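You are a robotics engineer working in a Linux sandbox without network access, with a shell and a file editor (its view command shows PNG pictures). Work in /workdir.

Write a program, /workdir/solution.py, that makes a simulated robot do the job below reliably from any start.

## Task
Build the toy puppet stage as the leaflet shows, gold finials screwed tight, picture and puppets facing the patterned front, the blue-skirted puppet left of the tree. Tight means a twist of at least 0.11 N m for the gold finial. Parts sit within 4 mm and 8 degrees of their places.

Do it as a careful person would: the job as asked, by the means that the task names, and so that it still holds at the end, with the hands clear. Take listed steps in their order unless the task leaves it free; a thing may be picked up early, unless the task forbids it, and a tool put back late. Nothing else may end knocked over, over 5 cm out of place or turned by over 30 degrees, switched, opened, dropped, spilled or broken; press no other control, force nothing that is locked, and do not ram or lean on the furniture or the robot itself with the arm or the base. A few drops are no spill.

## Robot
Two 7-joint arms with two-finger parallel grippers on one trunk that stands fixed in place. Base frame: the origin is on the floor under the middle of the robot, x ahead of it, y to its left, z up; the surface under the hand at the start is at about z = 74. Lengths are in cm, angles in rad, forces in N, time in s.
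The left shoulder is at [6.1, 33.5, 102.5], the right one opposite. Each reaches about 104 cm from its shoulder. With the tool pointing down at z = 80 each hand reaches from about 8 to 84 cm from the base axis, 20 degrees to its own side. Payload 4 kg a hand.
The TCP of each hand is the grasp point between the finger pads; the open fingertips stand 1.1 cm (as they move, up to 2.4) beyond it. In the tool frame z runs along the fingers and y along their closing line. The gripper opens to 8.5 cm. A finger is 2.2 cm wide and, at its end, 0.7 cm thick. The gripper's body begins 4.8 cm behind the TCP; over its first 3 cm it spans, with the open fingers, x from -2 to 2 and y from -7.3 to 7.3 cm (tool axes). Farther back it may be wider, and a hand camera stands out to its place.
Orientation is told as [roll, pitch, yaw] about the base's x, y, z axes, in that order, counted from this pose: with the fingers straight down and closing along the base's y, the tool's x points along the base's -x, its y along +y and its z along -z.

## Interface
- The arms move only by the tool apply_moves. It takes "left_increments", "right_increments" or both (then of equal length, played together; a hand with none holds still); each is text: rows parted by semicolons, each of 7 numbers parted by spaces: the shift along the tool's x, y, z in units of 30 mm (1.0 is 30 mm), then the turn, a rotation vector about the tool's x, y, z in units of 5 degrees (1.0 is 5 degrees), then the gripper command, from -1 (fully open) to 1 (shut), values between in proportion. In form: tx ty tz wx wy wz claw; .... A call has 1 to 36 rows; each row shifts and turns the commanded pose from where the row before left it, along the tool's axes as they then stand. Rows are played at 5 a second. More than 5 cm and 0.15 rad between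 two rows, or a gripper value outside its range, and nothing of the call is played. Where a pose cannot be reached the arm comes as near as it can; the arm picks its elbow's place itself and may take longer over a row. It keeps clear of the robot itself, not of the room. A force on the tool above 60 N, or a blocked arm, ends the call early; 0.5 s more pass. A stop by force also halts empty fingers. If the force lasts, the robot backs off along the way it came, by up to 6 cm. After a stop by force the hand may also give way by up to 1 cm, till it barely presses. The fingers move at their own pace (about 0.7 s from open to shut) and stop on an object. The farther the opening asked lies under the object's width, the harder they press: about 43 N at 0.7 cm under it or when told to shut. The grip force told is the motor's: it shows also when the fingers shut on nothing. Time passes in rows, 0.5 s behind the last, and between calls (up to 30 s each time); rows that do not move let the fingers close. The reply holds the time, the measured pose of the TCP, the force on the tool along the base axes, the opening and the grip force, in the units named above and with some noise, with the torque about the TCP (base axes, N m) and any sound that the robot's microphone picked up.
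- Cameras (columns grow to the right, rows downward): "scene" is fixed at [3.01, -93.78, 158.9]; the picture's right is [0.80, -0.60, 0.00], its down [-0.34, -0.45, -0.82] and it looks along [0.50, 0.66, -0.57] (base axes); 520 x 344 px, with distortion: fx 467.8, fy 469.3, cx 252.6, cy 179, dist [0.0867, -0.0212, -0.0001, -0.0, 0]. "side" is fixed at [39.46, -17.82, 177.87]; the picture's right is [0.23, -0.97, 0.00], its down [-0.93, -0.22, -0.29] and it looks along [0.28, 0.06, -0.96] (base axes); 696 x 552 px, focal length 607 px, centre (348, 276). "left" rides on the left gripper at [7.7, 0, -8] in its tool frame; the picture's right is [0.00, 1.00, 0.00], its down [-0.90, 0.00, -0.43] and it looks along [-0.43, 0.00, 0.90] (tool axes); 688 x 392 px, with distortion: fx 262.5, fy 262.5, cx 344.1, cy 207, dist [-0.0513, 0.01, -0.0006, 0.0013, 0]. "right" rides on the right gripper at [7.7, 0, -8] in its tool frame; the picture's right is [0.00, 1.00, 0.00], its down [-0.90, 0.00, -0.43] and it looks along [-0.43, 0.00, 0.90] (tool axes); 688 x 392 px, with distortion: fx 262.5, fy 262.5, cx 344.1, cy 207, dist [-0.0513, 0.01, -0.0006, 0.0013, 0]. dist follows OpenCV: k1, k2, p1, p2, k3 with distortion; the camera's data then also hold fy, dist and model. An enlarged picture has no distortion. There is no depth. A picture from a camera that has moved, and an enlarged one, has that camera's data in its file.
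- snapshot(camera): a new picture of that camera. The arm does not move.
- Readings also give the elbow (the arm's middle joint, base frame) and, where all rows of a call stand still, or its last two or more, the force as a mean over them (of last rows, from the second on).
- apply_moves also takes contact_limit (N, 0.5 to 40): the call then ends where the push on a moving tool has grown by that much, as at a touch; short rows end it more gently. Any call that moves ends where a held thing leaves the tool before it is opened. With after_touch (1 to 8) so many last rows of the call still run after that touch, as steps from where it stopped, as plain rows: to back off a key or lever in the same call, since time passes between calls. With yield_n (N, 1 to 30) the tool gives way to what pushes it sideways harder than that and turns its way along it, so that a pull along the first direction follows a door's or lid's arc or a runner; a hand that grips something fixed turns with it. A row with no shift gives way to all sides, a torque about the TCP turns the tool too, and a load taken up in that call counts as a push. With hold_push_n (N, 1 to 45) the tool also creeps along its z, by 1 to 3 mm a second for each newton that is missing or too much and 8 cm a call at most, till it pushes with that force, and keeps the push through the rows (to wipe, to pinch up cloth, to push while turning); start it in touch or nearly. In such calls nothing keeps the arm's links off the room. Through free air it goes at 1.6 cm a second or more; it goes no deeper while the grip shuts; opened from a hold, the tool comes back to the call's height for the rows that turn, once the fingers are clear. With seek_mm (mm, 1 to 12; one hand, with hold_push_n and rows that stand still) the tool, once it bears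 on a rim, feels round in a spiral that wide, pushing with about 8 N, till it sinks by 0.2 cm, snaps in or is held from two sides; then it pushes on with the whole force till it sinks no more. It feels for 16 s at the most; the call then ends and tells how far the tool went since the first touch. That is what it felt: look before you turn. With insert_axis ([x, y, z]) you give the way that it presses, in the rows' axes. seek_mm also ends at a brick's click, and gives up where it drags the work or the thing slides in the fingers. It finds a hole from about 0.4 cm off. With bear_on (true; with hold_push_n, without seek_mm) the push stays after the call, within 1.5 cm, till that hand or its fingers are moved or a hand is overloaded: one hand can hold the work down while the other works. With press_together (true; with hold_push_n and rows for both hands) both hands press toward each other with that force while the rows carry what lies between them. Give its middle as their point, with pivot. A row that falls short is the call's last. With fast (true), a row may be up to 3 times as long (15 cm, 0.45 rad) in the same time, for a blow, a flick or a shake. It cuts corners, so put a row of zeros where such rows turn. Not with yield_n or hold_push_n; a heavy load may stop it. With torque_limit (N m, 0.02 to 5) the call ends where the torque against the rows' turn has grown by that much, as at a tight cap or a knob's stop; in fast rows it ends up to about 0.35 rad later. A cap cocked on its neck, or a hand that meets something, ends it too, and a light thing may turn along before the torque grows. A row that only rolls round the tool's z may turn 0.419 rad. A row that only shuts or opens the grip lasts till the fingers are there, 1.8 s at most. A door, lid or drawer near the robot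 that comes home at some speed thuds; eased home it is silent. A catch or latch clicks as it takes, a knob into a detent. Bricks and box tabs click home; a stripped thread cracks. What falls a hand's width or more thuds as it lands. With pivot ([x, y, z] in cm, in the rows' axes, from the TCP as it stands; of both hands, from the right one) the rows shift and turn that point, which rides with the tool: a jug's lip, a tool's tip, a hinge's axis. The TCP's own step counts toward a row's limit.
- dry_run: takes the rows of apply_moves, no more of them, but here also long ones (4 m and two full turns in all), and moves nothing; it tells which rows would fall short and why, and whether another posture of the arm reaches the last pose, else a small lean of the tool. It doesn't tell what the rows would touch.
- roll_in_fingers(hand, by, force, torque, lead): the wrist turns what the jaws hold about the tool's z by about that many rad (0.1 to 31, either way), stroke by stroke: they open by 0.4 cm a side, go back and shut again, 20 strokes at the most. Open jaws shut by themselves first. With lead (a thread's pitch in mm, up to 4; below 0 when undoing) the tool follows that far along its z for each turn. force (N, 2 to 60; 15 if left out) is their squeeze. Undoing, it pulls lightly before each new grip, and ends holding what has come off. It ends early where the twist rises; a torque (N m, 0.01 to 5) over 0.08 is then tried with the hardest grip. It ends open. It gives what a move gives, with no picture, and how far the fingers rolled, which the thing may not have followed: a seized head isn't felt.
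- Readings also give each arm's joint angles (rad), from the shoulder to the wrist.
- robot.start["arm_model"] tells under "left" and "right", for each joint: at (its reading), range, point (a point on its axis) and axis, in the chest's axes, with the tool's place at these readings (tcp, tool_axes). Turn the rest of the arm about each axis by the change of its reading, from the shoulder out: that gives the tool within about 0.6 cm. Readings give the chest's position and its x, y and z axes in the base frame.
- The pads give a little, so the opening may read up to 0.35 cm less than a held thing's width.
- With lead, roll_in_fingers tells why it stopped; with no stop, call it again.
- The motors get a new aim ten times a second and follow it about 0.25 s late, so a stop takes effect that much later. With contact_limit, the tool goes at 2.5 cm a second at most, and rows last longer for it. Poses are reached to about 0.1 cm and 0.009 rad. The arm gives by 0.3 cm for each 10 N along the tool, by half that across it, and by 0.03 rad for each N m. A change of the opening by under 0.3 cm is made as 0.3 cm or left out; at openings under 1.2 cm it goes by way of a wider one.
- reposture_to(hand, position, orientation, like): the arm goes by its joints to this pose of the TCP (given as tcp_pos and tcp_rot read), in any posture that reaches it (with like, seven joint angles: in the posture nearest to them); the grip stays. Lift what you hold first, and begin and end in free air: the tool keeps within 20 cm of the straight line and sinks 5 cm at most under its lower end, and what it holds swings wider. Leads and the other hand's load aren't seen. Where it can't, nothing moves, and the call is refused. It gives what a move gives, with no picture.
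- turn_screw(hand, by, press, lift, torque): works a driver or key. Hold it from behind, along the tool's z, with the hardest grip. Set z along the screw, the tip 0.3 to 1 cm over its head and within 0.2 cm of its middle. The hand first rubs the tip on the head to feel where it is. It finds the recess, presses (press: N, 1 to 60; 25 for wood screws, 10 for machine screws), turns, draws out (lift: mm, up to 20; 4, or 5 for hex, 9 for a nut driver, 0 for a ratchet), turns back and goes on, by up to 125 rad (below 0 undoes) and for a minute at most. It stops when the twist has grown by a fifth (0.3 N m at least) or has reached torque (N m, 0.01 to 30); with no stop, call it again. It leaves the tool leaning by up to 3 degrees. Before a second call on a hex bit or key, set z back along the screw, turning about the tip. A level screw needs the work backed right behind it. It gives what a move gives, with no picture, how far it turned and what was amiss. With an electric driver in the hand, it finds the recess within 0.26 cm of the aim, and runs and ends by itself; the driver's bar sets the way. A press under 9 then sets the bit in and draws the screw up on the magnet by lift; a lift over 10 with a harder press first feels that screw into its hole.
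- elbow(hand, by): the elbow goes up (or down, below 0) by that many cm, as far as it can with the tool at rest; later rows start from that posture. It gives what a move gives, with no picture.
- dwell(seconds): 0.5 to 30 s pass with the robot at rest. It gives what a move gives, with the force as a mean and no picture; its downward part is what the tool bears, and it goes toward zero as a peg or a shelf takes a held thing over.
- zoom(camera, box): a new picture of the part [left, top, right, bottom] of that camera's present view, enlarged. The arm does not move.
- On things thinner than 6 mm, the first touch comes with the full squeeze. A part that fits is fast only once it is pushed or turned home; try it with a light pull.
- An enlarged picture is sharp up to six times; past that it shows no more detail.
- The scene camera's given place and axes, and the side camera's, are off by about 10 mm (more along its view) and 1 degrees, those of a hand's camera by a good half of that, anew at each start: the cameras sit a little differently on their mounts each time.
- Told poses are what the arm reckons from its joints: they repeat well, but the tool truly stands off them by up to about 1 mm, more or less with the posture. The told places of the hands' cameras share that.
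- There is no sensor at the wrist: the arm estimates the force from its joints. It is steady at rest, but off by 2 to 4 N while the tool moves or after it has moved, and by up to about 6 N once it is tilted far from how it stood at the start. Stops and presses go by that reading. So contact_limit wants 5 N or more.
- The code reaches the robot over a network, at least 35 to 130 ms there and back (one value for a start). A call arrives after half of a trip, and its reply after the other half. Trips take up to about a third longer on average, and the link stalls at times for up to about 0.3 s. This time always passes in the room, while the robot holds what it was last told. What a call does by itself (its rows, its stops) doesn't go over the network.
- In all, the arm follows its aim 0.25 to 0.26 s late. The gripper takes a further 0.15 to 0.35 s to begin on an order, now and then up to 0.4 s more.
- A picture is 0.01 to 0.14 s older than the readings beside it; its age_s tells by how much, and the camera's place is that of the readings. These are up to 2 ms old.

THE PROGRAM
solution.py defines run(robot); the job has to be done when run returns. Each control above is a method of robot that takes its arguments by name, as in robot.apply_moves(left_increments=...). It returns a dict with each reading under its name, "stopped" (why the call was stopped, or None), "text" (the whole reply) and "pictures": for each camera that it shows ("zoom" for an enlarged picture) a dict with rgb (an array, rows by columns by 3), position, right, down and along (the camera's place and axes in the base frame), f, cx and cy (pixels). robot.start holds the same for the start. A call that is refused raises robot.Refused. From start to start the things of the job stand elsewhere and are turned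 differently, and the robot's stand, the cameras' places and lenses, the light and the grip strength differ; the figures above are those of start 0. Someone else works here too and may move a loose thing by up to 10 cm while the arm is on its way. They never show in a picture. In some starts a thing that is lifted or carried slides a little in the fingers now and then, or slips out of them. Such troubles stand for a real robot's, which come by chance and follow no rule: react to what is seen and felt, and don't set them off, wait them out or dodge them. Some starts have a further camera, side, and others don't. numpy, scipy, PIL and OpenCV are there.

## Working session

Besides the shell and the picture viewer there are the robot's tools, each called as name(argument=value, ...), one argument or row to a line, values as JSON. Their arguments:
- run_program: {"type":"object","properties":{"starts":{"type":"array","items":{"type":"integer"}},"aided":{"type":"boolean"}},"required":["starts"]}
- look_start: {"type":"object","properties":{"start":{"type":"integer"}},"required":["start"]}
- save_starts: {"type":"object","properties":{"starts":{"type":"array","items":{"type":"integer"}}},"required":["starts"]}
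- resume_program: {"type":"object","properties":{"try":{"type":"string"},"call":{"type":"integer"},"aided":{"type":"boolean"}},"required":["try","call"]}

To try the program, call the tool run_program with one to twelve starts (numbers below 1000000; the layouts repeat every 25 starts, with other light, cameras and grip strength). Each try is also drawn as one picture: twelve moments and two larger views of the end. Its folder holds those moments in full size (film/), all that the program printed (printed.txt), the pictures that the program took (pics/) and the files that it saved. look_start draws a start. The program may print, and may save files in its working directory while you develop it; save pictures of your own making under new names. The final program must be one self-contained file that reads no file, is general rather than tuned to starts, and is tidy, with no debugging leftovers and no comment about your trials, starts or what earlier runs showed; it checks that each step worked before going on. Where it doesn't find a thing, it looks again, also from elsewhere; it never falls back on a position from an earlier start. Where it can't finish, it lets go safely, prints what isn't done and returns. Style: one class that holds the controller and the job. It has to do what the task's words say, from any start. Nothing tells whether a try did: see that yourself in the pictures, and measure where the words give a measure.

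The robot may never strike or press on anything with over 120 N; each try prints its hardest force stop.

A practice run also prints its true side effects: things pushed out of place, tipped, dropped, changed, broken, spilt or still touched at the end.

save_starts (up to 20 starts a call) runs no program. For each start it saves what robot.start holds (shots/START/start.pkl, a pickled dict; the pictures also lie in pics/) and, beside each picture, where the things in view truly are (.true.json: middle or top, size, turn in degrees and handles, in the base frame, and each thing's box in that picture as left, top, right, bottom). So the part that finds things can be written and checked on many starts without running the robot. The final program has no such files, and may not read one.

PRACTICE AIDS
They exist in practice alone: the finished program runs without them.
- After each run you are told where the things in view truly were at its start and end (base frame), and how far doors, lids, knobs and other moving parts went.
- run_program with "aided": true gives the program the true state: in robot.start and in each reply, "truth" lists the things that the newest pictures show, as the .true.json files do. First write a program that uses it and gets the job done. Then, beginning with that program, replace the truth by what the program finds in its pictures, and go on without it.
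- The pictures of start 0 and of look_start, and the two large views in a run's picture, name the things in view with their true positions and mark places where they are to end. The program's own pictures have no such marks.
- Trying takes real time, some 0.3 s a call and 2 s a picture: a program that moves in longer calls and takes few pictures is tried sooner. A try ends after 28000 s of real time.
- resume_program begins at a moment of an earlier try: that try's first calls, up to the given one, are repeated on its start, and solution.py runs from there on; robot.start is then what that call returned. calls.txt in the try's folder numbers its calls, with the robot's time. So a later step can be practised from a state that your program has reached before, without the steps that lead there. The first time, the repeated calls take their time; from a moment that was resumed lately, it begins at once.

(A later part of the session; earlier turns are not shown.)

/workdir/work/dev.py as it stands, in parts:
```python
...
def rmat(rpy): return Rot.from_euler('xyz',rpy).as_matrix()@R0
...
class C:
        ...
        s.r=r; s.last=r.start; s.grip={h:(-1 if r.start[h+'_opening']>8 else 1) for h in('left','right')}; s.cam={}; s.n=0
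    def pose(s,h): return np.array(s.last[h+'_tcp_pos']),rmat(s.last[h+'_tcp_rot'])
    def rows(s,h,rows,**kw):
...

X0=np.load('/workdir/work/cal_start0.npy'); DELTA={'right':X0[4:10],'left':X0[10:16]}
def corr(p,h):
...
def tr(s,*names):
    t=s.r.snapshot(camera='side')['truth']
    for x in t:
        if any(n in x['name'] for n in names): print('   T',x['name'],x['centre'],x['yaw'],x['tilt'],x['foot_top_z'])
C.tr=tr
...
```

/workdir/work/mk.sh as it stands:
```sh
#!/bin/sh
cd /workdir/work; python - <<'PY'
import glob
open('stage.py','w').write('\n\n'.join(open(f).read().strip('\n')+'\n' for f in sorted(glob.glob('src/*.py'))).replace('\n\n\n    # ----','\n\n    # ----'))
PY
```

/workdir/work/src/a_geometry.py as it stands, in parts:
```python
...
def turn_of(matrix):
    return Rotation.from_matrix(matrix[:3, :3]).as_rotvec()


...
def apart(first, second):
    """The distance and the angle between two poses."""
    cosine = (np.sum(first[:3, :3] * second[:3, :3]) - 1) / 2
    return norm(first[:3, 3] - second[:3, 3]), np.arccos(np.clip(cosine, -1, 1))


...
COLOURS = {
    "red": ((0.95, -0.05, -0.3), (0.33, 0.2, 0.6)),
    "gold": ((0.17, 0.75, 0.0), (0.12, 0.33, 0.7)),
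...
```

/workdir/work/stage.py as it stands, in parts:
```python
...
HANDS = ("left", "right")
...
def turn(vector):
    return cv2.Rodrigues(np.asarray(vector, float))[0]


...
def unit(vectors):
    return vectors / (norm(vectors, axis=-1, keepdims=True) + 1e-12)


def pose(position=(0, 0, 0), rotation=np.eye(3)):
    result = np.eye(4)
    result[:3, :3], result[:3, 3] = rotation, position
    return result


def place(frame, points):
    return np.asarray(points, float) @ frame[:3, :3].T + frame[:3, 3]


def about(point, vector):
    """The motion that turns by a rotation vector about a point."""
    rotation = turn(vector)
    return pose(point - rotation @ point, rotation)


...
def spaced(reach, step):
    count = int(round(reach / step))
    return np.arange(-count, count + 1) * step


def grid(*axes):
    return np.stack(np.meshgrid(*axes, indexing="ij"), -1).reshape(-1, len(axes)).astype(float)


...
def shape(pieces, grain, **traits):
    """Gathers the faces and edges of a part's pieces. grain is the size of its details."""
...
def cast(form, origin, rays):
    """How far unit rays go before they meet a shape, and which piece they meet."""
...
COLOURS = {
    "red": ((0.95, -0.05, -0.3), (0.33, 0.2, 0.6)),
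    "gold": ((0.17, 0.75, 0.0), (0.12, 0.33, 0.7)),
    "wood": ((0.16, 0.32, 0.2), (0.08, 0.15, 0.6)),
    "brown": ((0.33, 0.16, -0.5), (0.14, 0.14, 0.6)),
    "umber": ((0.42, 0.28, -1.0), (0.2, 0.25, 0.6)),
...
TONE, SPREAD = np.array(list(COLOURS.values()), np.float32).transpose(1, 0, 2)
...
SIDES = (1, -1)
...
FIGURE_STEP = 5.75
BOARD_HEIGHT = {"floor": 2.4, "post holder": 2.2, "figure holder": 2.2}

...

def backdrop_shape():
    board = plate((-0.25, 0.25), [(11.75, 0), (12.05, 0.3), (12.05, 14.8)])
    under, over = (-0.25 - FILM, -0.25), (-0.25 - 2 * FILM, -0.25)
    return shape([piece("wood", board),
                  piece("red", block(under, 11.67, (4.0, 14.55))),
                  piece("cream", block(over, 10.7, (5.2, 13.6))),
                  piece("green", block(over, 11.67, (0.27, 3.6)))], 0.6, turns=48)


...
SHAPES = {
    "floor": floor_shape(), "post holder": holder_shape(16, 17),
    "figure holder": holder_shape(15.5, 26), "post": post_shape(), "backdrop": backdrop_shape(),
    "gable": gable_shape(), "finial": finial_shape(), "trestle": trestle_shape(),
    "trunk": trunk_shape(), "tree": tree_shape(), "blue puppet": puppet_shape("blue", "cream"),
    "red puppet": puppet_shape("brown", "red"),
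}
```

```bash
cd /workdir/work; cat > src/c_seeing.py <<'EOF'
# --------------------------------------------------------------------------------- seeing

def tones(colours):
    logs = np.log(colours + 0.06)
    return np.stack([logs[..., 0] - logs[..., 1], logs[..., 1] - logs[..., 2], logs.mean(-1)], -1)


def likeness(tone, colour):
    """From 0 to 1: how well tones suit a colour."""
    misfit = (((tone - TONE[colour]) / SPREAD[colour]) ** 2).sum(-1)
    return 1 / (1 + (misfit / 3.5) ** 3)


def project(view, points):
    """Column, row and depth of points in a picture."""
    local = (points - view.pose[:3, 3]) @ view.pose[:3, :3]
    depth = local[..., 2]
    scale = view.f / np.maximum(depth, 0.5)
    return local[..., 0] * scale + view.cx, local[..., 1] * scale + view.cy, depth


def rays_of(view, columns, rows):
    local = np.c_[(columns - view.cx) / view.f, (rows - view.cy) / view.f, np.ones(len(rows))]
    return unit(local) @ view.pose[:3, :3].T


def pixels(view, points):
    """The pixels that points fall on, and whether the picture shows them past the robot."""
    column, row, depth = project(view, points)
    height, width = view.cover.shape
    inside = (column > 3) & (column < width - 4) & (row > 3) & (row < height - 4) & (depth > 2)
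    row, column = (np.where(inside, value + 0.5, 0).astype(int) for value in (row, column))
    return row, column, inside & (view.cover[row, column] > depth)


def robot_cover(view, balls, size):
    """The depth at which the robot's own links block each pixel."""
    cover = np.full(size, np.inf, np.float32)
    column, row, depth = project(view, balls[:, :3])
    slant = norm(balls[:, :3] - view.pose[:3, 3], axis=1) / np.maximum(depth, 0.5)
    radius = (balls[:, 3] * 1.15 + 0.08) * view.f / np.maximum(depth, 0.5) * slant
    for k in np.argsort(-depth):
        if depth[k] > balls[k, 3] + 1 and slant[k] < 2.2:
            cv2.circle(cover, (int(column[k]), int(row[k])), int(radius[k]), float(depth[k]), -1)
    return cover


def colour_maps(view):
    if view.maps is None:
        tone = tones(cv2.GaussianBlur(view.image, (0, 0), 0.7))
        view.maps = np.array([likeness(tone, k) for k in range(len(COLOURS))], np.float16)
    return view.maps


def template(form, frame, view, level=None, count=160):
    """Points of a part's look from a camera: in its colours within, not in them just outside.

    Whatever lies under the height `level` is taken as hidden in a socket.
    """
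    eye = view.pose[:3, 3]
    ahead = unit(place(frame, form.middle) - eye)
    across = unit(np.cross(ahead, Z + 0.01 * X))
    lens = Record(pose=pose(eye, np.c_[across, np.cross(ahead, across), ahead]), cx=0, cy=0,
                  f=norm(place(frame, form.middle) - eye) / form.grain)
    column, row, _ = project(lens, place(frame, form.corners))
    axes = [np.arange(max(v.min(), -45) - 1.5, min(v.max(), 45) + 2) for v in (column, row)]
    size = [len(axis) for axis in axes]
    rays = rays_of(lens, *grid(*axes).T)
    depth, hit = cast(form, place(inv(frame), eye), rays @ frame[:3, :3])
    inside = np.isfinite(depth)
    depth[~inside] = 0
    if level is not None:
        inside &= eye[2] + rays[:, 2] * depth > level
    colour = np.where(inside, form.colour[hit] + 1, 0)
    near_colour, near_depth = (
        cv2.dilate((value * inside).astype(np.float32).reshape(size), np.ones((3, 3))).ravel()
        for value in (colour, depth))
    colour = np.where(inside, colour, near_colour).astype(int) - 1
    inner = inside & ~form.hole[hit]
    weight = np.where(inner, np.maximum(np.bincount(colour[inner], minlength=len(COLOURS)),
                                        10)[colour] ** -0.4, 0)
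    ring = ~inside & (colour >= 0)
    weight = weight / (weight.sum() + 1e-9) - 0.7 * ring / max(ring.sum(), 1)
    order = np.lexsort((np.random.default_rng(0).random(len(weight)), weight))
    total = np.cumsum(np.abs(weight[order]))
    picked = order[np.searchsorted(total, (np.arange(count) + 0.5) / count * total[-1])]
    points = eye + rays[picked] * np.where(inside, depth, near_depth)[picked, None]
    return Record(points=place(inv(frame), points), colour=colour[picked],
                  weight=np.sign(weight[picked]) * total[-1] / count)


def agreement(views, templates, frames):
    """How well the pictures bear out each of several poses of a part: about 0 to 1."""
    score, shown = 0, 0
    for view, look in zip(views, templates):
        points = look.points @ frames[:, :3, :3].transpose(0, 2, 1) + frames[:, None, :3, 3]
        row, column, seen = pixels(view, points)
        score = score + (colour_maps(view)[look.colour, row, column] * seen) @ look.weight
        shown = shown + seen @ np.maximum(look.weight, 0)
    return score / np.maximum(shown, 0.6)


def match(form, views, frames, shifts, axis, level=None):
    """The best pose among `frames` moved by `shifts`, refined by turning about `axis`."""
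    def best_of(templates, trials):
        scores = agreement(views, templates, trials)
        return scores.max(), trials[scores.argmax()]

    def shifted(frame, offsets):
        trials = np.repeat(frame[None], len(offsets), 0)
        trials[:, :3, 3] += offsets
        return trials

    def looks(frame):
        return [template(form, frame, view, level) for view in views]

    first = unit(np.cross(axis, [0.6, 0.48, 0.64]))
    nearby = grid(spaced(2, 1), spaced(2, 1)) @ [first, np.cross(axis, first)]
    found = sorted((best_of(looks(frame), shifted(frame, shifts)) for frame in frames),
                   key=lambda entry: -entry[0])[:3]
    for k, (score, frame) in enumerate(found):
        for step in (0.7 * form.grain, 0.3 * form.grain):
            twists = spaced(2, 1) * step / form.radius * 1.5
            trials = [shifted(about(place(frame, form.middle), twist * axis) @ frame,
                              nearby * step) for twist in twists]
            score, frame = best_of(looks(frame), np.vstack(trials))
        found[k] = score, frame
    return max(found, key=lambda entry: entry[0])


def likely_places(form, views, rest, places, level, count):
    """The few of many places where a part's colours gather, however it is turned."""
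    heat = 0
    for yaw in np.arange(3) * np.pi / 3:
        frame = pose(places.mean(0), turn(yaw * Z)) @ rest
        looks = [template(form, frame, view, level, 50) for view in views]
        trials = np.repeat(frame[None], len(places), 0)
        trials[:, :3, 3] += places - places.mean(0)
        heat = heat + agreement(views, looks, trials)
    peaks = []
    for _ in range(count):
        peaks.append(places[heat.argmax()])
        heat[norm(places - peaks[-1], axis=1) < 4 + 0.3 * form.radius] = -9
    return peaks


def blocked(eye, points, parts, margin=0.2):
    """Which points a camera cannot see for the parts in front of them."""
    reach, rays = norm(points - eye, axis=1), unit(points - eye)
    hidden = np.zeros(len(points), bool)
    for part in parts:
        near = norm(np.cross(rays, place(part.pose, part.form.middle) - eye), axis=1)
        near = near < part.form.radius
        if near.any():
            depth, _ = cast(part.form, place(inv(part.pose), eye), rays[near] @ part.pose[:3, :3])
            hidden[near] |= depth < reach[near] - margin
    return hidden


def outline(part, view, parts):
    """Visible points of a part's outline, with the outward normal and inner colour of each."""
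    form, eye = part.form, place(inv(part.pose), view.pose[:3, 3])
    facing = form.sides[..., :3] @ eye + form.sides[..., 3] > 0
    edges = np.flatnonzero(facing[:, 0] != facing[:, 1])
    start, span = form.ends[edges, 0], form.ends[edges, 1] - form.ends[edges, 0]
    spacing = max(0.1, 5 * norm(eye - form.middle) / view.f)
    counts = np.ceil(norm(span, axis=1) / spacing).astype(int)
    of = np.repeat(np.arange(len(edges)), counts)
    share = (np.arange(len(of)) - (np.cumsum(counts) - counts)[of] + 0.5) / counts[of]
    points, owner = start[of] + share[:, None] * span[of], form.owner[edges][of]
    length = norm(np.cross(span[of], unit(points - eye)), axis=1) / counts[of]
    normal = unit(np.cross(span[of], points - eye))
    normal *= np.sign((normal * form.sides[edges, :, :3].sum(1)[of]).sum(1))[:, None]
    rounded = np.abs(normal) * form.rounding[owner]
    points -= normal * (rounded.sum(1) - norm(rounded, axis=1))[:, None]
    normal[form.hole[owner]] *= -1
    keep = np.flatnonzero(pixels(view, place(part.pose, points))[2] & (length > 0.02))
    keep = keep[~blocked(view.pose[:3, 3], place(part.pose, points[keep]), parts)]
    depth, beside = cast(form, eye, unit(points[keep] + 0.07 * normal[keep] - eye))
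    seam = np.isfinite(depth) & (form.colour[beside] == form.colour[owner[keep]])
    keep = keep[~seam | form.hole[owner[keep]] | form.hole[beside]]
    return Record(points=place(part.pose, points[keep]), length=length[keep],
                  normal=normal[keep] @ part.pose[:3, :3].T, colour=form.colour[owner[keep]])


def find_edges(view, line, reach):
    """Adds to each outline point the offsets and strengths of the three best edges near it."""
    column, row, depth = project(view, line.points)
    normal = line.normal @ view.pose[:3, :2]
    scale = view.f / (depth * norm(normal, axis=1))
    step = max(0.6, reach * np.median(scale) / 16)
    normal, offsets = unit(normal), spaced(20, 1) * step
    image = cv2.GaussianBlur(view.image, (0, 0), max(0.7, 0.6 * step))
    profile = 0
    for aside in (-2, 0, 2):
        at = [centre[:, None] + normal[:, k, None] * offsets + sign * aside * normal[:, 1 - k, None]
              for k, centre, sign in ((0, column, 1), (1, row, -1))]
        profile = profile + cv2.remap(image, *np.float32(at), cv2.INTER_LINEAR,
                                      borderMode=cv2.BORDER_REPLICATE) / 3
    slope = norm(profile[:, 2:] - profile[:, :-2], axis=2) / (profile[:, 1:-1].mean(2) + 0.3)
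    like = likeness(tones(profile), line.colour[:, None])
    before, peak, after = slope[:, 1:-3], slope[:, 2:-2], slope[:, 3:-1]
    strength = np.tanh(peak / 0.25) * (0.1 + like[:, :-6]) * (1 - 0.6 * like[:, 6:])
    strength *= (peak > before) & (peak >= after)
    where = offsets[3:-3] + step * (after - before) / (2 * (2 * peak - before - after) + 1e-9)
    best = np.argsort(-strength, axis=1)[:, :3]
    line.strength = np.take_along_axis(strength, best, 1)
    line.offset = np.take_along_axis(where, best, 1) / scale[:, None] * (line.strength > 0)
    line.noise = np.hypot(0.02, 0.7 / scale)


def leverage(frame, line):
    """How outline points move along their normals with a small motion of a frame."""
    arms = np.cross(line.points - frame[:3, 3], line.normal)
    return np.c_[line.normal @ frame[:3, :3], arms @ frame[:3, :3]]


def nudge(step):
    return pose(step[:3], turn(step[3:]))


def fit(freedoms, views, parts, reaches=(0.45, 0.18), mounts=None):
    """Moves parts so that their outlines lie on the pictures' edges.

    `freedoms` holds (part, frame, spreads): how far the part may move along and about the
    frame's axes. Each picture may be a little off by itself; with `mounts`, the cameras' places
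    on the hands are fitted too. Each part's `fit` tells how much of its outline was found.
    """
    frames = [frame for _, frame, _ in freedoms]
    spreads = [spread for _, _, spread in freedoms] + [(0.06,) * 3 + (0.001,) * 3] * len(views)
    spreads += [(0.7,) * 3 + (0.015,) * 3] * (2 if mounts else 0)
    stiffness = np.ravel(spreads) ** -2.0
    moved = np.zeros(len(stiffness))
    for reach in reaches:
        lines = []
        for (v, view), (p, (part, _, _)) in itertools.product(enumerate(views),
                                                              enumerate(freedoms)):
            line = outline(part, view, parts)
            if len(line.points):
                find_edges(view, line, reach)
                slopes = np.zeros((len(line.points), len(spreads), 6))
                slopes[:, p] = leverage(frames[p], line)
                slopes[:, len(freedoms) + v] = -leverage(view.pose, line)
                if mounts:
                    slopes[:, HANDS.index(view.hand) - 2] = slopes[:, len(freedoms) + v]
                lines.append((slopes.reshape(len(slopes), -1), line.offset, line.strength,
                              line.noise, line.length, np.full(len(slopes), p)))
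        if not lines:
            for part, _, _ in freedoms:
                part.fit = 0.0
            return
        slopes, offset, strength, noise, length, owner = map(np.concatenate, zip(*lines))
        step = np.zeros(len(stiffness))
        for blur in np.r_[reach * 0.6 * 0.72 ** np.arange(8), 0, 0]:
            width = np.hypot(blur, 1.5 * noise)[:, None]
            odds = strength * np.exp(-0.5 * ((offset - (slopes @ step)[:, None]) / width) ** 2)
            found = odds.sum(1) / (odds.sum(1) + 0.1)
            target = (odds * offset).sum(1) / (odds.sum(1) + 1e-12)
            weighted = slopes.T * (found * length * 2 / (noise ** 2 + (blur / 3) ** 2))
            step = np.linalg.solve(weighted @ slopes + np.diag(stiffness),
                                   weighted @ target - stiffness * moved)
        moved += step
        steps = step.reshape(-1, 6)
        for p, (part, _, _) in enumerate(freedoms):
            change = frames[p] @ nudge(steps[p]) @ inv(frames[p])
            part.pose, frames[p] = change @ part.pose, change @ frames[p]
            part.fit = (found * length)[owner == p].sum() / (length[owner == p].sum() + 1)
        for v, view in enumerate(views):
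            shared = steps[HANDS.index(view.hand) - 2] if mounts else 0
            view.pose = view.pose @ nudge(steps[len(freedoms) + v] + shared)
        for k, hand in enumerate(HANDS if mounts else ()):
            mounts[hand] = mounts[hand] @ nudge(steps[k - 2])
EOF
cat > src/d_arm.py <<'EOF'
# ---------------------------------------------------------------------------- arm and hand

CAMERA = pose((7.7, 0, -8), np.array([Y, (-0.903, 0, -0.43), (-0.43, 0, 0.903)]).T)
FOCAL, CENTRE, FRAME = 262.5, np.array([344.0, 207.0]), np.array([688.0, 392.0])
WIDEST = 8.5
TIP = 2.4


def hand_balls(opening):
    """The gripper, its camera and the wrist as balls (x, y, z, radius) in the tool frame."""
    lean = np.arcsin((np.clip(opening, 0, WIDEST) / 2 - 0.49) / 5.71)
    swing = np.array([np.sin(lean), np.cos(lean)]) * 5.71
    shut = 0.72 - lean
    inner, outer = np.array([1.27, -7.66]), np.array([3.06, -8.3])
    knee = outer + 3.17 * np.array([np.cos(shut - 0.12), np.sin(shut - 0.12)])
    tip, face = swing[1] - 3.2, swing[0] + 0.49
    chains = [((face + 0.35, tip - 0.35), (face + 0.35, tip - 3.4), 6, (-0.75, 0, 0.75), 0.35),
              ((face + 0.85, tip - 1.3), (face + 0.95, tip - 4.2), 4, (-0.3, 0.3), 0.55),
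              (outer + swing, knee, 6, (-0.65, 0.65), 0.72),
              (inner + swing + (0.6, 0), inner + swing + (1, 0), 1, (-0.65, 0.65), 0.72),
              (inner + 0.85 * swing + (0.15, 0), inner, 5, (-1.4, 0, 1.4), 0.55),
              ((knee + outer) / 2, outer, 2, (-0.65, 0.65), 0.8)]
    balls = [(x, side * y, z, radius) for start, end, count, across, radius in chains
             for y, z in np.linspace(start, end, count) for x in across for side in SIDES]
    balls += [(0, y, -6.9, 2.1) for y in (-1.6, 1.6)]
    balls += [(0, 0, z, 3.9) for z in (-11, -14, -17, -20)]
    balls += [(0, 0, z, 4.7) for z in (-24, -27.5, -31)]
    balls += [(x, y, -10.1, 2) for x in (-4.2, 5.5, 8.2) for y in (-0.8, 0.8)]
    balls += [(5.9, y, -15.2, 2.1) for y in (-2.8, 0, 2.8)]
    return np.array(balls)
EOF
./mk.sh; cat > off.py <<'EOF'
"""offline helpers"""
import pickle,json,time,sys
from stage import *
np.set_printoptions(precision=3,suppress=True,linewidth=160)
KIND={'stage floor':('floor',1.2),'grooved stage post':('post',-8.05),'black trestle':('trestle',-1.25),'painted backdrop':('backdrop',-7.4),'carved gable':('gable',-2.7),'green banana trunk':('trunk',0),'blue-skirted little puppet':('blue puppet',-3.5),'red-faced little puppet':('red puppet',-3.5),'leaf-shaped tree':('tree',-3.8),'gold finial':('finial',-1.45),'figure holder':('figure holder',1.1),'post holder':('post holder',1.1)}
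def true_parts(things):
    out=[]
    for t in things:
        if t['name'] in KIND:
            k,dz=KIND[t['name']]; T=pose(np.array(t['centre'])+dz*Z,turn(np.radians(t['yaw']+90)*Z))
            if k=='post': T=T@pose((0,0,0),turn(np.pi*Z))
            if k in('finial','gable'): T[2,3]=t['foot_top_z'][0]
            if k in('post','trestle'): T[2,3]=t['foot_top_z'][0]+1.7
            out.append(Record(name=k,kind=k,form=SHAPES[k],pose=T,fit=0,tilt=t['tilt']))
    return out
def layout(s):
    import glob
    seen=[];
    for f in glob.glob('/workdir/shots/%d/pics/*.true.json'%(s%25)):
        for t in json.load(open(f))['things']:
            if not any(t['name']==u['name'] and t['centre']==u['centre'] for u in seen): seen.append(t)
    P=true_parts(seen); by=lambda k:[p for p in P if p.kind==k]
    if not by('post holder'):
        T=by('trestle')[0].pose.copy(); T[:3,3]=np.mean([p.pose[:3,3] for p in by('post')+by('trestle')],0); P.append(Record(name='post holder',kind='post holder',form=SHAPES['post holder'],pose=T,fit=0))
    if not by('figure holder'):
        T=by('backdrop')[0].pose@pose((-6,0,1.8)); P.append(Record(name='figure holder',kind='figure holder',form=SHAPES['figure holder'],pose=T,fit=0))
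    return sorted(P,key=lambda p:(list(SHAPES).index(p.kind),p.pose[1,3]))
def mkview(p,hand,grey=None,opening=(8.5,8.5),delta=None):
    rgb=p['rgb']
    if 'dist' in p: rgb=cv2.undistort(rgb,np.array([[p['f'],0,p['cx']],[0,p['f'],p['cy']],[0,0,1]]),np.array(p['dist']))
    R=Rotation.from_matrix(np.c_[p['right'],p['down'],p['along']]).as_matrix()
    v=Record(hand=hand,pose=pose(p['position'],R),f=p['f'],cx=p['cx'],cy=p['cy'],maps=None,rgb=rgb)
    if delta is not None: v.pose=v.pose@nudge(delta)
    balls=[]
    for h,w in zip(HANDS,opening):
        b=hand_balls(w); b[:,:3]=place(pose(*p['tcp'][h]),b[:,:3]); balls.append(b)
    v.cover=robot_cover(v,np.vstack(balls),rgb.shape[:2])
    if grey is None:
        r,c,s=pixels(v,grid(np.arange(52,80,1),np.arange(-50,35,1),[74])); px=rgb[r[s],c[s]].astype(float)
        sat=np.ptp(np.log(px+10),axis=1); grey=np.median(px[sat<np.median(sat)],0)
    v.grey=grey; v.image=(rgb/grey).astype(np.float32); return v
def draw(v,parts,allparts=None,scale=1,cover=False):
    im=cv2.resize(v.rgb[...,::-1],None,fx=scale,fy=scale,interpolation=cv2.INTER_CUBIC)
    if cover:
        m=cv2.resize(np.isfinite(v.cover).astype(np.uint8),None,fx=scale,fy=scale); cv2.drawContours(im,cv2.findContours(m,cv2.RETR_LIST,cv2.CHAIN_APPROX_NONE)[0],-1,(255,0,255),1)
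    for p in parts:
        l=outline(p,v,allparts or parts); c,r,_=project(v,l.points)
        for a,b in zip(c,r): cv2.circle(im,(int(((a+.5)*scale-.5)*16),int(((b+.5)*scale-.5)*16)),14,(255,255,0),-1,cv2.LINE_AA,4)
    return im[::-1,::-1].copy() if v.pose[2,1]>0 or (abs(v.pose[2,1])<.3 and v.pose[0,1]>0) else im
def sheet(ims,cols,out='m.png'):
    H=max(i.shape[0] for i in ims); W=max(i.shape[1] for i in ims); ims=[np.pad(i,((0,H-i.shape[0]),(0,W-i.shape[1]),(0,0))) for i in ims]
    while len(ims)%cols: ims.append(ims[0]*0)
    cv2.imwrite('/workdir/work/'+out,np.vstack([np.hstack(ims[i:i+cols]) for i in range(0,len(ims),cols)]))
L=lambda f:pickle.load(open('/workdir/runs/'+f+'.pkl','rb'))
EOF
cat > t.py <<'EOF'
from off import *
ims=[]
for s in(1,3,7,12):
    P=layout(s); V=[mkview(L('016_start%d/s_%s'%(s,h)),h) for h in HANDS]; print(s,[v.grey for v in V])
    mounts={h:np.eye(4) for h in HANDS}; t=time.time()
    fit([(p,p.pose,(.05,.05,.02,.001,.001,.01)) for p in P],V,P,(1,.6,.3),mounts)
    print(round(time.time()-t,2),[(p.kind,round(float(p.fit),2)) for p in P])
    pickle.dump({h:mounts[h] for h in HANDS},open('mount%d.pkl'%s,'wb'))
    if s in(1,7): ims+=[draw(v,P,scale=1.5,cover=True) for v in V]
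sheet(ims,2)
EOF
python t.py
```

```text
1 [array([118., 107.,  95.]), array([132., 118., 101.])]
0.41 [('floor', 0.86), ('post holder', 0.8), ('figure holder', 0.79), ('post', 0.68), ('post', 0.67), ('backdrop', 0.64), ('gable', 0.78), ('finial', 0.78), ('finial', 0.77), ('trestle', 0.66), ('trestle', 0.64), ('trunk', 0.82), ('tree', 0.58), ('blue puppet', 0.64), ('red puppet', 0.61)]
3 [array([132., 117.,  94.]), array([128., 119.,  99.])]
0.4 [('floor', 0.87), ('post holder', 0.74), ('figure holder', 0.81), ('post', 0.69), ('post', 0.67), ('backdrop', 0.6), ('gable', 0.74), ('finial', 0.74), ('finial', 0.76), ('trestle', 0.59), ('trestle', 0.62), ('trunk', 0.81), ('tree', 0.51), ('blue puppet', 0.62), ('red puppet', 0.59)]
7 [array([134., 119., 102.]), array([111., 100.,  86.])]
0.39 [('floor', 0.84), ('post holder', 0.7), ('figure holder', 0.74), ('post', 0.7), ('post', 0.67), ('backdrop', 0.61), ('gable', 0.73), ('finial', 0.75), ('finial', 0.77), ('trestle', 0.59), ('trestle', 0.63), ('trunk', 0.79), ('tree', 0.47), ('blue puppet', 0.57), ('red puppet', 0.5)]
12 [array([164., 152., 130.]), array([173., 159., 135.])]
0.37 [('floor', 0.87), ('post holder', 0.8), ('figure holder', 0.81), ('post', 0.7), ('post', 0.69), ('backdrop', 0.6), ('gable', 0.75), ('finial', 0.74), ('finial', 0.73), ('trestle', 0.66), ('trestle', 0.63), ('trunk', 0.69), ('tree', 0.57), ('blue puppet', 0.61), ('red puppet', 0.63)]
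```

View /workdir/work/m.png

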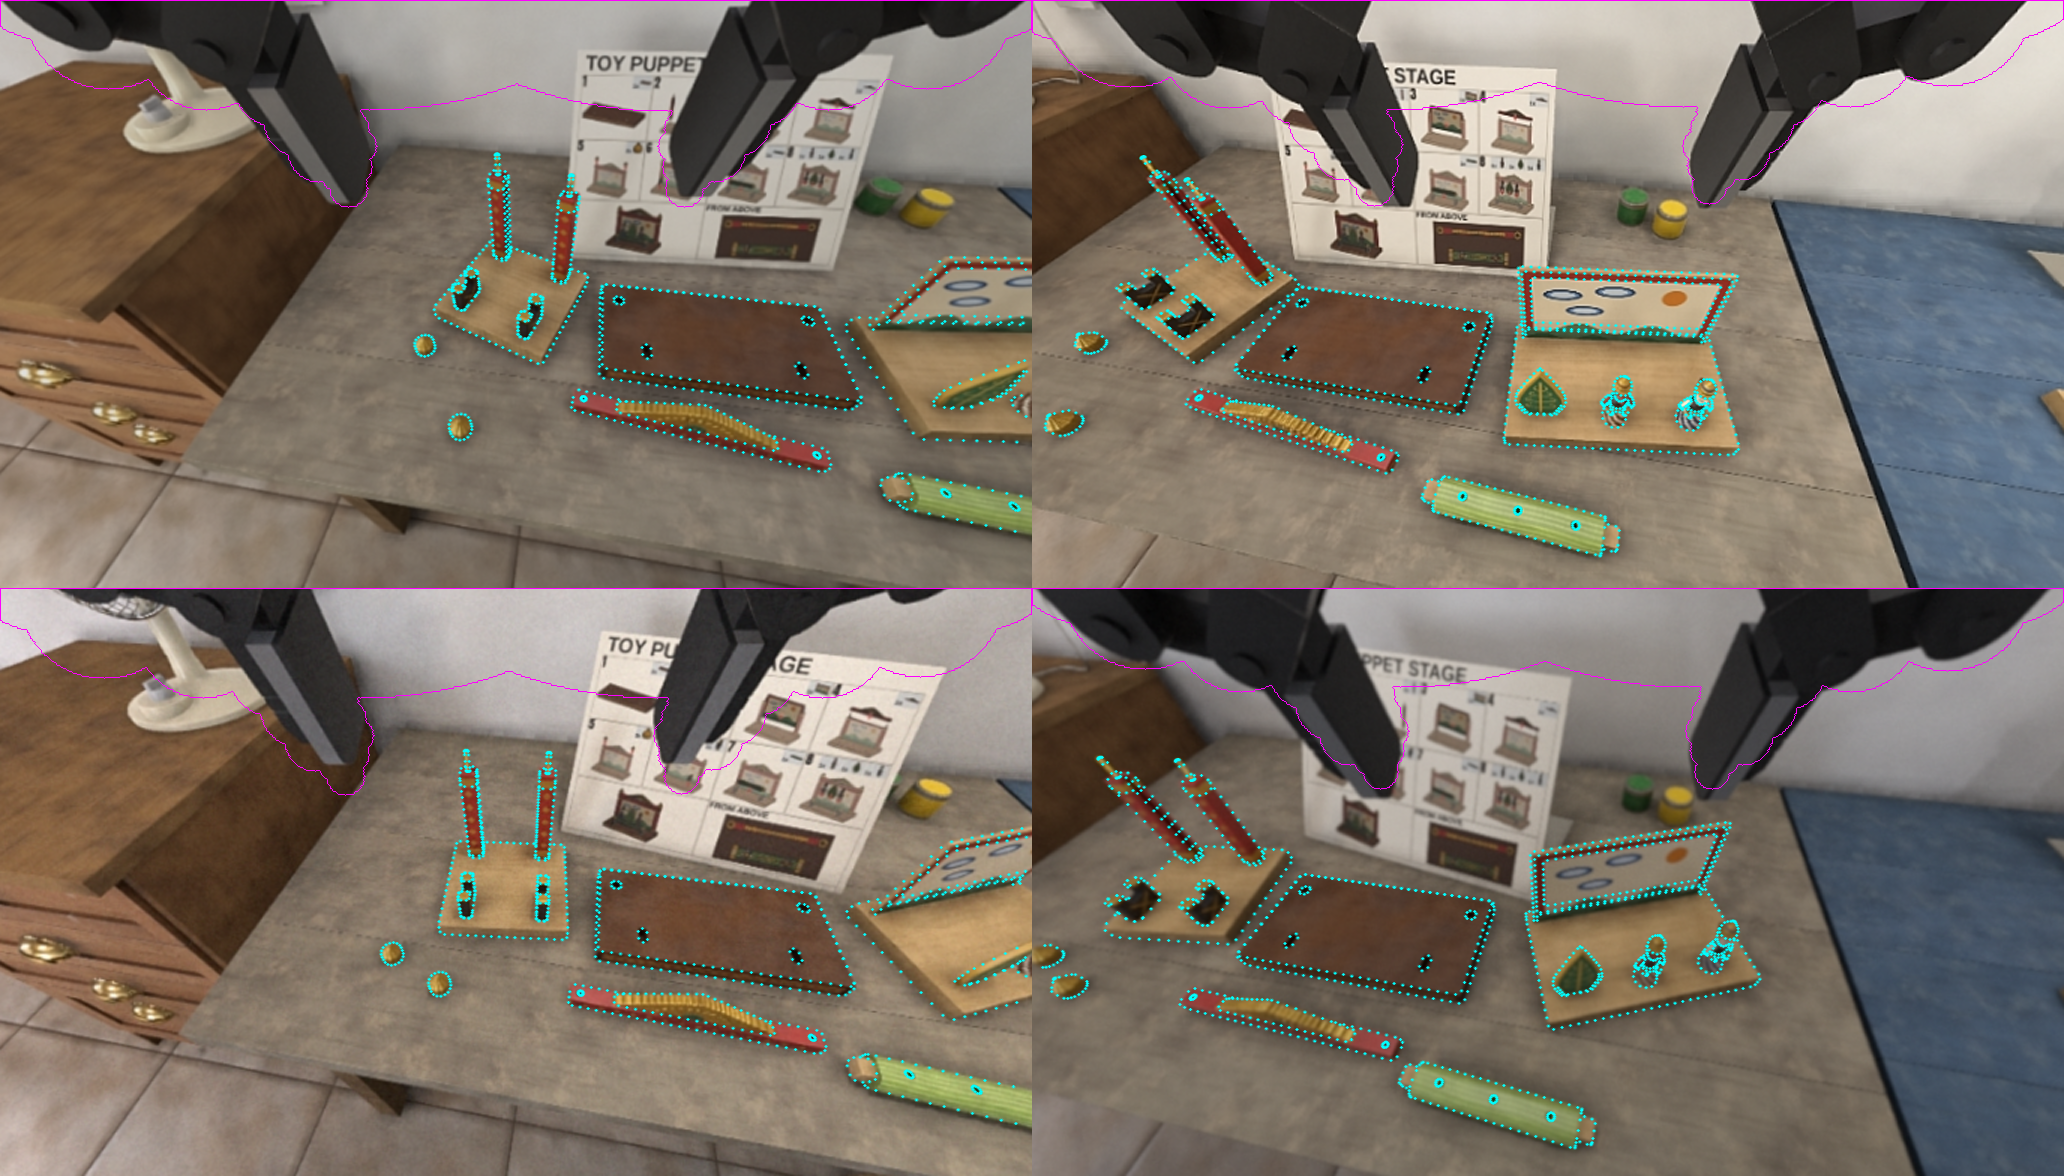

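```bash
cd /workdir/work; python - <<'EOF'
import re
s=open('src/c_seeing.py').read()
a=s.index('def robot_cover'); b=s.index('def colour_maps')
s=s[:a]+'''def ball_depth(eye, rays, balls):
    """How far rays go before they meet one of the robot's balls."""
    centres, radii = np.float32(balls[:, :3] - eye), np.float32(balls[:, 3] * 1.1 + 0.1)
    span, middle = norm(centres, axis=1), unit(rays.mean(0))
    cone = np.arccos(np.clip((rays @ middle).min(), -1, 1))
    near = (span > radii + 1.2) & (np.arccos(np.clip(unit(centres) @ middle, -1, 1))
                                   < cone + 1.6 * radii / span)
    along = np.float32(rays) @ centres[near].T
    met = (along > 0) & (along ** 2 > (span ** 2 - radii ** 2)[near])
    return np.where(met, along, np.inf).min(1, initial=np.inf)


def robot_cover(view, balls, size):
    """The depth at which the robot's own links block each pixel."""
    rows, columns = (np.arange(2, side, 5) for side in size)
    rays = rays_of(view, *grid(rows, columns).T[::-1])
    depth = ball_depth(view.pose[:3, 3], rays, balls) * (rays @ view.pose[:3, 2])
    return cv2.resize(np.float32(depth.reshape(len(rows), -1)), size[::-1],
                      interpolation=cv2.INTER_NEAREST)


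'''+s[b:]
open('src/c_seeing.py','w').write(s)
EOF
./mk.sh; cat > t.py <<'EOF'
from off import *
import glob,collections
from dev import DELTA
S=collections.defaultdict(list)
def collect(v,P,tag):
    g=grid(np.arange(4,v.rgb.shape[0]-4,2),np.arange(4,684,2)); rays=rays_of(v,g[:,1],g[:,0]); D=np.full(len(g),np.inf); lab=np.full(len(g),-1); names=[]
    for p in P:
        near=np.flatnonzero(norm(np.cross(rays,place(p.pose,p.form.middle)-v.pose[:3,3]),axis=1)<p.form.radius)
        if not len(near): continue
        d,h=cast(p.form,place(inv(p.pose),v.pose[:3,3]),rays[near]@p.pose[:3,:3]); b=d<D[near]
        D[near[b]]=d[b]; lab[near[b]]=np.where(p.form.hole[h[b]],-2,list(SHAPES).index(p.kind)*20+p.form.colour[h[b]])
    lab[np.isfinite(v.cover[g[:,0].astype(int),g[:,1].astype(int)])]=-2
    hit=v.pose[:3,3]+rays*((74-v.pose[2,3])/rays[:,2])[:,None]
    lab[(lab==-1)&(hit[:,0]>52)&(hit[:,0]<78)&(hit[:,1]>-55)&(hit[:,1]<35)&(rays[:,2]<0)]=999
    m=lab.reshape(-1,340).astype(np.float32); ok=(cv2.erode(m,np.ones((3,3)))==cv2.dilate(m,np.ones((3,3)))).ravel()
    t=tones(cv2.GaussianBlur(v.image,(0,0),.7))[g[:,0].astype(int),g[:,1].astype(int)]
    for l in np.unique(lab[ok]):
        if l>=0 and (ok&(lab==l)).sum()>=4:
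            x=t[ok&(lab==l)]; S[('table','') if l==999 else (list(COLOURS)[l%20],list(SHAPES)[l//20])].append(x[np.random.randint(len(x),size=200)])
for s in(1,3,7,12):
    P=layout(s); M=pickle.load(open('mount%d.pkl'%s,'rb')); G={}
    for f in sorted(glob.glob('../runs/016_start%d/[sz]_*.pkl'%s)):
        p=pickle.load(open(f,'rb')); h='left' if p['position'][1]>-10 else 'right'; v=mkview(p,h,G.get(h)); G[h]=v.grey; v.pose=v.pose@M[h]
        collect(v,P,s)
P=layout(0); grey=None
for n,h in(('blue','right'),('red','right'),('tree','right'),('trunk','right'),('floor','right'),('floor2','right'),('gable2','left'),('trestle','left'),('finial','left'),('posts','left'),('rack','left')):
    p=L('004_start0/'+n); h=min(HANDS,key=lambda h:norm(p['tcp'][h][0]-p['position']))
    st=pickle.load(open('../shots/0/start.pkl','rb')); from dev import rmat
    q=dict(st['pictures'][h]); q['tcp']={k:(np.array(st[k+'_tcp_pos']),rmat(st[k+'_tcp_rot'])) for k in HANDS}; g=mkview(q,h).grey
    collect(mkview(p,h,g,delta=DELTA[h]),P,0)
for k in sorted(S):
    x=np.vstack(S[k]); print('%-24s'%(' '.join(k)),len(S[k]),*['%5.2f %5.2f %5.2f |'%tuple(np.percentile(x[:,i],[10,50,90])) for i in range(3)], round(float(likeness(x,list(COLOURS).index(k[0])).mean()),2) if k[0]!='table' else [round(float(likeness(x,c).mean()),2) for c in range(len(COLOURS))])
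EOF
python t.py
```

```text
black blue puppet        7 -0.06 -0.01  0.06 | -0.10 -0.03  0.07 | -1.29 -0.87 -0.43 | 0.85
black red puppet         10 -0.04  0.05  0.16 | -0.11  0.01  0.17 | -1.35 -0.99 -0.57 | 0.78
black trestle            25  0.03  0.09  0.18 | -0.01  0.11  0.34 | -1.35 -1.06 -0.67 | 0.69
blue blue puppet         14 -0.15 -0.05 -0.02 | -0.32 -0.13 -0.04 | -0.67 -0.19  0.18 | 0.66
brown floor              31  0.20  0.23  0.27 |  0.08  0.13  0.20 | -0.58 -0.44 -0.32 | 0.97
brown red puppet         19  0.02  0.09  0.24 |  0.01  0.08  0.27 | -0.67 -0.19  0.20 | 0.51
cream backdrop           20 -0.08  0.00  0.04 | -0.11  0.06  0.10 | -0.11  0.13  0.40 | 0.77
cream blue puppet        8 -0.05 -0.02  0.01 | -0.04 -0.00  0.06 | -0.12  0.31  0.67 | 0.69
gold blue puppet         11  0.03  0.10  0.16 |  0.07  0.40  0.71 | -0.52 -0.11  0.16 | 0.74
gold finial              23  0.10  0.17  0.21 |  0.48  0.68  0.82 | -0.62 -0.27  0.14 | 0.97
gold gable               18  0.10  0.16  0.23 |  0.46  0.64  0.83 | -0.57 -0.16  0.13 | 0.95
gold post                18  0.21  0.27  0.58 |  0.39  0.75  0.95 | -0.82 -0.45 -0.17 | 0.76
gold red puppet          13  0.11  0.15  0.22 |  0.44  0.56  0.71 | -0.58 -0.17  0.12 | 0.94
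gold tree                12  0.12  0.16  0.19 |  0.53  0.66  0.75 | -0.45 -0.10  0.22 | 0.98
gold trestle             18  0.11  0.16  0.19 |  0.50  0.67  0.75 | -0.39 -0.07  0.11 | 0.98
green backdrop           19 -0.39 -0.28 -0.21 |  0.19  0.24  0.32 | -1.13 -0.78 -0.54 | 0.89
green tree               19 -0.52 -0.26 -0.05 |  0.25  0.36  0.48 | -0.85 -0.54 -0.30 | 0.79
lime trunk               21 -0.21 -0.18 -0.15 |  0.23  0.36  0.50 | -0.13  0.17  0.35 | 0.98
red backdrop             15 -0.26  0.46  0.95 |  0.07  0.12  0.22 | -0.97 -0.58  0.06 | 0.43
red gable                20  0.50  0.64  0.80 | -0.08 -0.04  0.19 | -0.85 -0.22 -0.04 | 0.85
red post                 21  0.22  0.75  0.95 |  0.07  0.22  0.52 | -0.89 -0.59 -0.25 | 0.51
red red puppet           9  0.16  0.64  0.84 | -0.04  0.03  0.19 | -0.87 -0.48 -0.10 | 0.68
table                    43 -0.01  0.00  0.02 | -0.01  0.00  0.02 | -0.29 -0.03  0.12 | [0.07, 0.11, 0.07, 0.11, 0.08, 0.11, 0.17, 0.07, 0.57, 0.28]
umber floor              24  0.22  0.29  0.39 |  0.20  0.36  0.51 | -1.38 -0.85 -0.61 | 0.94
wood backdrop            13 -0.27  0.11  0.19 |  0.13  0.24  0.34 | -0.69 -0.22  0.21 | 0.7
wood figure holder       25  0.09  0.10  0.14 |  0.20  0.22  0.28 | -0.46  0.04  0.26 | 0.94
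wood post holder         28  0.09  0.11  0.14 |  0.20  0.22  0.26 | -0.42  0.08  0.22 | 0.96
wood trunk               21  0.08  0.09  0.11 |  0.17  0.20  0.25 | -0.18  0.14  0.30 | 0.9
```

```bash
cd /workdir/work; python - <<'EOF'
s=open('src/a_geometry.py').read()
a=s.index('    "red": (('); b=s.index('}\nTONE')
s=s[:a]+'''    "red": ((0.75, 0.08, -0.45), (0.22, 0.18, 0.6)),
    "gold": ((0.17, 0.67, -0.2), (0.08, 0.22, 0.6)),
    "wood": ((0.12, 0.25, -0.05), (0.055, 0.09, 0.65)),
    "brown": ((0.235, 0.13, -0.45), (0.065, 0.08, 0.55)),
    "umber": ((0.3, 0.33, -0.9), (0.1, 0.15, 0.55)),
    "black": ((0.05, 0.05, -1.2), (0.1, 0.16, 0.35)),
    "green": ((-0.33, 0.28, -0.65), (0.14, 0.13, 0.55)),
    "lime": ((-0.18, 0.37, 0.15), (0.06, 0.14, 0.55)),
    "cream": ((0.0, 0.05, 0.35), (0.04, 0.06, 0.28)),
    "blue": ((-0.14, -0.28, -0.4), (0.09, 0.12, 0.5)),
'''+s[b:]
open('src/a_geometry.py','w').write(s)
EOF
./mk.sh; cat > t.py <<'EOF'
from off import *
H={'floor':2.4,'post holder':2.2,'figure holder':2.2,'post':2.2,'trestle':2.2,'backdrop':.4,'gable':0,'finial':0,'trunk':1.4,'tree':2.2,'blue puppet':2.2,'red puppet':2.2}
for s in(1,7):
    P=layout(s); V=[mkview(L('016_start%d/s_%s'%(s,h)),h) for h in HANDS]; M=pickle.load(open('mount%d.pkl'%s,'rb'))
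    for v in V: v.pose=v.pose@M[v.hand]
    for k,form in SHAPES.items():
        t=time.time(); rest=pose(H[k]*Z); step=max(.6,form.grain*1.5); places=grid(np.arange(38,96,step),np.arange(-68,46,step),[74]); lev=76.2 if k in('post','trestle','backdrop','tree','blue puppet','red puppet') else None
        peaks=likely_places(form,V,rest,places,lev,4); t1=time.time()-t; out=[]
        for c in peaks:
            half=k in('post holder','figure holder','floor','gable','trestle','trunk','tree')
            r=1.5+.25*form.radius; sc,T=match(form,V,[pose(c,turn(y*Z))@rest for y in np.arange(form.turns)/form.turns*np.pi*(1 if half else 2)],grid(spaced(r,form.grain*1.2),spaced(r,form.grain*1.2),[0]),Z,lev)
            q=min([p for p in P if p.kind==k],key=lambda p:apart(p.pose,T)[0]); d,a=apart(q.pose,T); out.append('%.2f(%.1f,%3.0f)'%(sc,d,np.degrees(a)))
        print(s,'%-14s'%k,'%.1f %.1f'%(t1,time.time()-t),*out)
EOF
python t.py
```

```text
1 floor          0.3 0.7 0.92(0.4,180) 0.93(0.3,180) 0.65(5.7,178) 0.66(1.7,  9)
1 post holder    0.0 0.3 0.77(0.2,179) 0.64(55.9,152) 0.55(65.0, 29) 0.76(0.3,177)
1 figure holder  0.0 0.4 0.73(0.6,  4) 0.58(63.1,155) 0.75(0.9,  5) 0.60(64.7,153)
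1 post           0.5 0.9 0.55(0.2,114) 0.56(0.1,  7) 0.24(65.1, 91) 0.26(41.4, 62)
1 backdrop       0.2 1.7 0.47(23.5, 88) 0.39(16.3,  6) 0.47(23.6, 99) 0.44(11.5,  4)
1 gable          0.2 1.5 0.79(0.1,179) 0.13(65.2, 50) 0.18(37.9, 26) 0.16(34.7, 82)
1 finial         0.4 0.4 0.53(23.6, 25) 0.72(0.2,  4) 0.75(0.1,  2) 0.47(31.0, 31)
1 trestle        0.4 0.8 0.54(0.2,178) 0.29(25.3,135) 0.49(0.1,176) 0.24(22.6,105)
1 trunk          0.2 1.1 0.90(0.0,180) 0.65(1.2,179) 0.27(13.8, 32) 0.25(29.8, 44)
1 tree           0.4 0.8 0.56(0.1,  2) 0.33(37.5,130) 0.28(16.1,180) 0.24(10.2,170)
1 blue puppet    0.4 0.9 0.42(0.1,172) 0.25(8.5,155) 0.17(73.5,155) 0.17(64.8,118)
1 red puppet     0.5 1.0 0.25(18.5, 69) 0.23(36.1,152) 0.24(28.6,168) 0.18(65.4,150)
7 floor          0.3 0.8 0.94(0.3,180) 0.83(0.9,179) 0.75(3.2,179) 0.69(1.1,173)
7 post holder    0.0 0.4 0.79(0.3,179) 0.69(58.2, 15) 0.60(66.7, 18) 0.74(0.1, 88)
7 figure holder  0.1 0.4 0.59(65.9,166) 0.76(0.4,  3) 0.79(0.3,  2) 0.69(1.9,  5)
7 post           0.4 0.9 0.65(0.1,  2) 0.58(0.1,178) 0.20(67.1, 69) 0.47(0.5,124)
7 backdrop       0.2 1.8 0.36(27.2, 30) 0.39(30.2, 91) 0.40(28.8, 47) 0.37(13.7, 92)
7 gable          0.2 1.5 0.76(0.1,179) 0.75(0.1,179) 0.20(65.8, 64) 0.13(48.7, 32)
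7 finial         0.5 0.5 0.53(27.8,  6) 0.74(0.2, 25) 0.73(0.1, 17) 0.48(32.7, 20)
7 trestle        0.4 0.7 0.50(0.2,  3) 0.29(23.8, 96) 0.51(0.1,  0) 0.22(21.1, 60)
7 trunk          0.2 1.0 0.85(0.3,179) 0.25(20.1, 25) 0.56(3.8,179) 0.74(0.9,179)
7 tree           0.5 0.9 0.50(0.2,  2) 0.26(14.9, 22) 0.22(15.3,154) 0.24(33.5, 30)
7 blue puppet    0.4 0.8 0.39(0.1,177) 0.25(8.4, 97) 0.14(75.1,  7) 0.14(48.8, 27)
7 red puppet     0.5 0.9 0.31(0.1,169) 0.24(74.8,164) 0.17(42.2, 44) 0.21(24.2,160)
```

```bash
cd /workdir/work; cat > t.py <<'EOF'
from off import *
from dev import DELTA,rmat
st=pickle.load(open('../shots/0/start.pkl','rb')); G={}
for h in HANDS:
    q=dict(st['pictures'][h]); q['tcp']={k:(np.array(st[k+'_tcp_pos']),rmat(st[k+'_tcp_rot'])) for k in HANDS}; G[h]=mkview(q,h).grey
ims=[]
for f,h,k,w,yaw,dz,tilt in(('010_start0/blue_a','right','blue puppet',1.9,0,-7.8,0),('010_start0/red_b','right','red puppet',1.9,0,-7.8,0),('010_start0/tree_b','right','tree',.6,90,-9,0),('010_start0/trestle_b','left','trestle',1.4,0,-3.8,.3),('010_start0/finial_a','left','finial',2.5,0,-2.5,0),('010_start0/finial_own','left','finial',2.5,0,-2.5,0),('010_start0/blue_own','right','blue puppet',1.9,0,-7.8,0),('010_start0/blue_tip','right','blue puppet',1.9,0,-7.8,0),('017_start0/trunk_end','right','trunk',3.3,90,-1.3,0),('017_start0/trunk_own','right','trunk',3.3,90,-1.3,0),('017_start0/gable_end','right','gable',1.4,90,-4.5,0),('017_start0/backdrop_end','right','backdrop',.5,90,-14.3,0)):
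    p=L(f); cam=min(HANDS,key=lambda c:abs(norm(p['tcp'][c][0]-p['position'])-11.1))
    v=mkview(p,cam,G[cam],[w if c==h else 8.5 for c in HANDS],DELTA[cam]); tool=pose(*p['tcp'][h]); form=SHAPES[k]
    T=tool@pose((0,0,0),TOOL_DOWN)@pose((0,0,0),turn(tilt*Y))@pose(dz*Z,turn(np.radians(yaw)*Z)); t=time.time()
    fr=[about(place(tool,.55*Z),a*tool[:3,1])@T for a in spaced(.3,.1)]; sh=grid(spaced(2.5,form.grain),[0],spaced(2.5,form.grain))@tool[:3,:3].T
    sc,T1=match(form,[v],fr,sh,tool[:3,1]); t1=time.time()-t
    part=Record(form=form,pose=T1); fit([(part,tool,(.3,.1,.3,.02,.1,.05))],[v],[part])
    D=inv(T)@T1; E=inv(T)@part.pose; print('%-24s'%f,'%.2f %.2f %.1fs %.1fs'%(sc,part.fit,t1,time.time()-t),D[:3,3],np.degrees(turn_of(D)).round(1),E[:3,3],np.degrees(turn_of(E)).round(1))
    ims.append(draw(v,[part],cover=True))
sheet(ims,3)
EOF
python t.py
```

```text
010_start0/blue_a        0.59 0.66 0.2s 0.2s [2.081 0.    0.129] [-0.  -9.9  0. ] [ 0.859 -0.046  0.006] [ 0.1 -1.6  0.2]
010_start0/red_b         0.54 0.64 0.2s 0.2s [0.186 0.    0.109] [-0.  -1.6 -0. ] [0.167 0.345 0.062] [ 1.1 -0.4 -2.6]
010_start0/tree_b        0.74 0.84 0.1s 0.1s [ 0.    -0.103 -1.316] [0.3 0.  0. ] [-0.007 -0.105 -1.465] [ 0.   0.1 -0.1]
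010_start0/trestle_b     0.85 0.76 0.1s 0.2s [-0.056 -0.    -0.31 ] [-0.  -2.3  0. ] [-0.054 -0.22  -0.205] [-0.5 -1.4  0.1]
010_start0/finial_a      0.84 0.69 0.2s 0.2s [1.909 0.    0.275] [-0.  -8.1 -0. ] [ 1.665 -0.066  0.202] [-0.7 -8.9 -0.9]
010_start0/finial_own    0.79 0.48 0.2s 0.2s [ 1.217 -0.    -1.782] [-0.  -5.3 -0. ] [ 1.065  0.025 -1.449] [ 0.3 -0.7 -0.2]
010_start0/blue_own      0.53 0.62 0.2s 0.2s [ 0.115  0.    -0.608] [0.  2.1 0. ] [ 0.084  0.054 -0.045] [-0.2 -1.  -0.3]Traceback (most recent call last):
  File "/workdir/work/t.py", line 8, in <module>
    p=L(f); cam=min(HANDS,key=lambda c:abs(norm(p['tcp'][c][0]-p['position'])-11.1))
  File "/workdir/work/off.py", line 54, in <lambda>
    L=lambda f:pickle.load(open('/workdir/runs/'+f+'.pkl','rb'))
                           ~~~~^^^^^^^^^^^^^^^^^^^^^^^^^^^^^^^^
FileNotFoundError: [Errno 2] No such file or directory: '/workdir/runs/010_start0/blue_tip.pkl'
```

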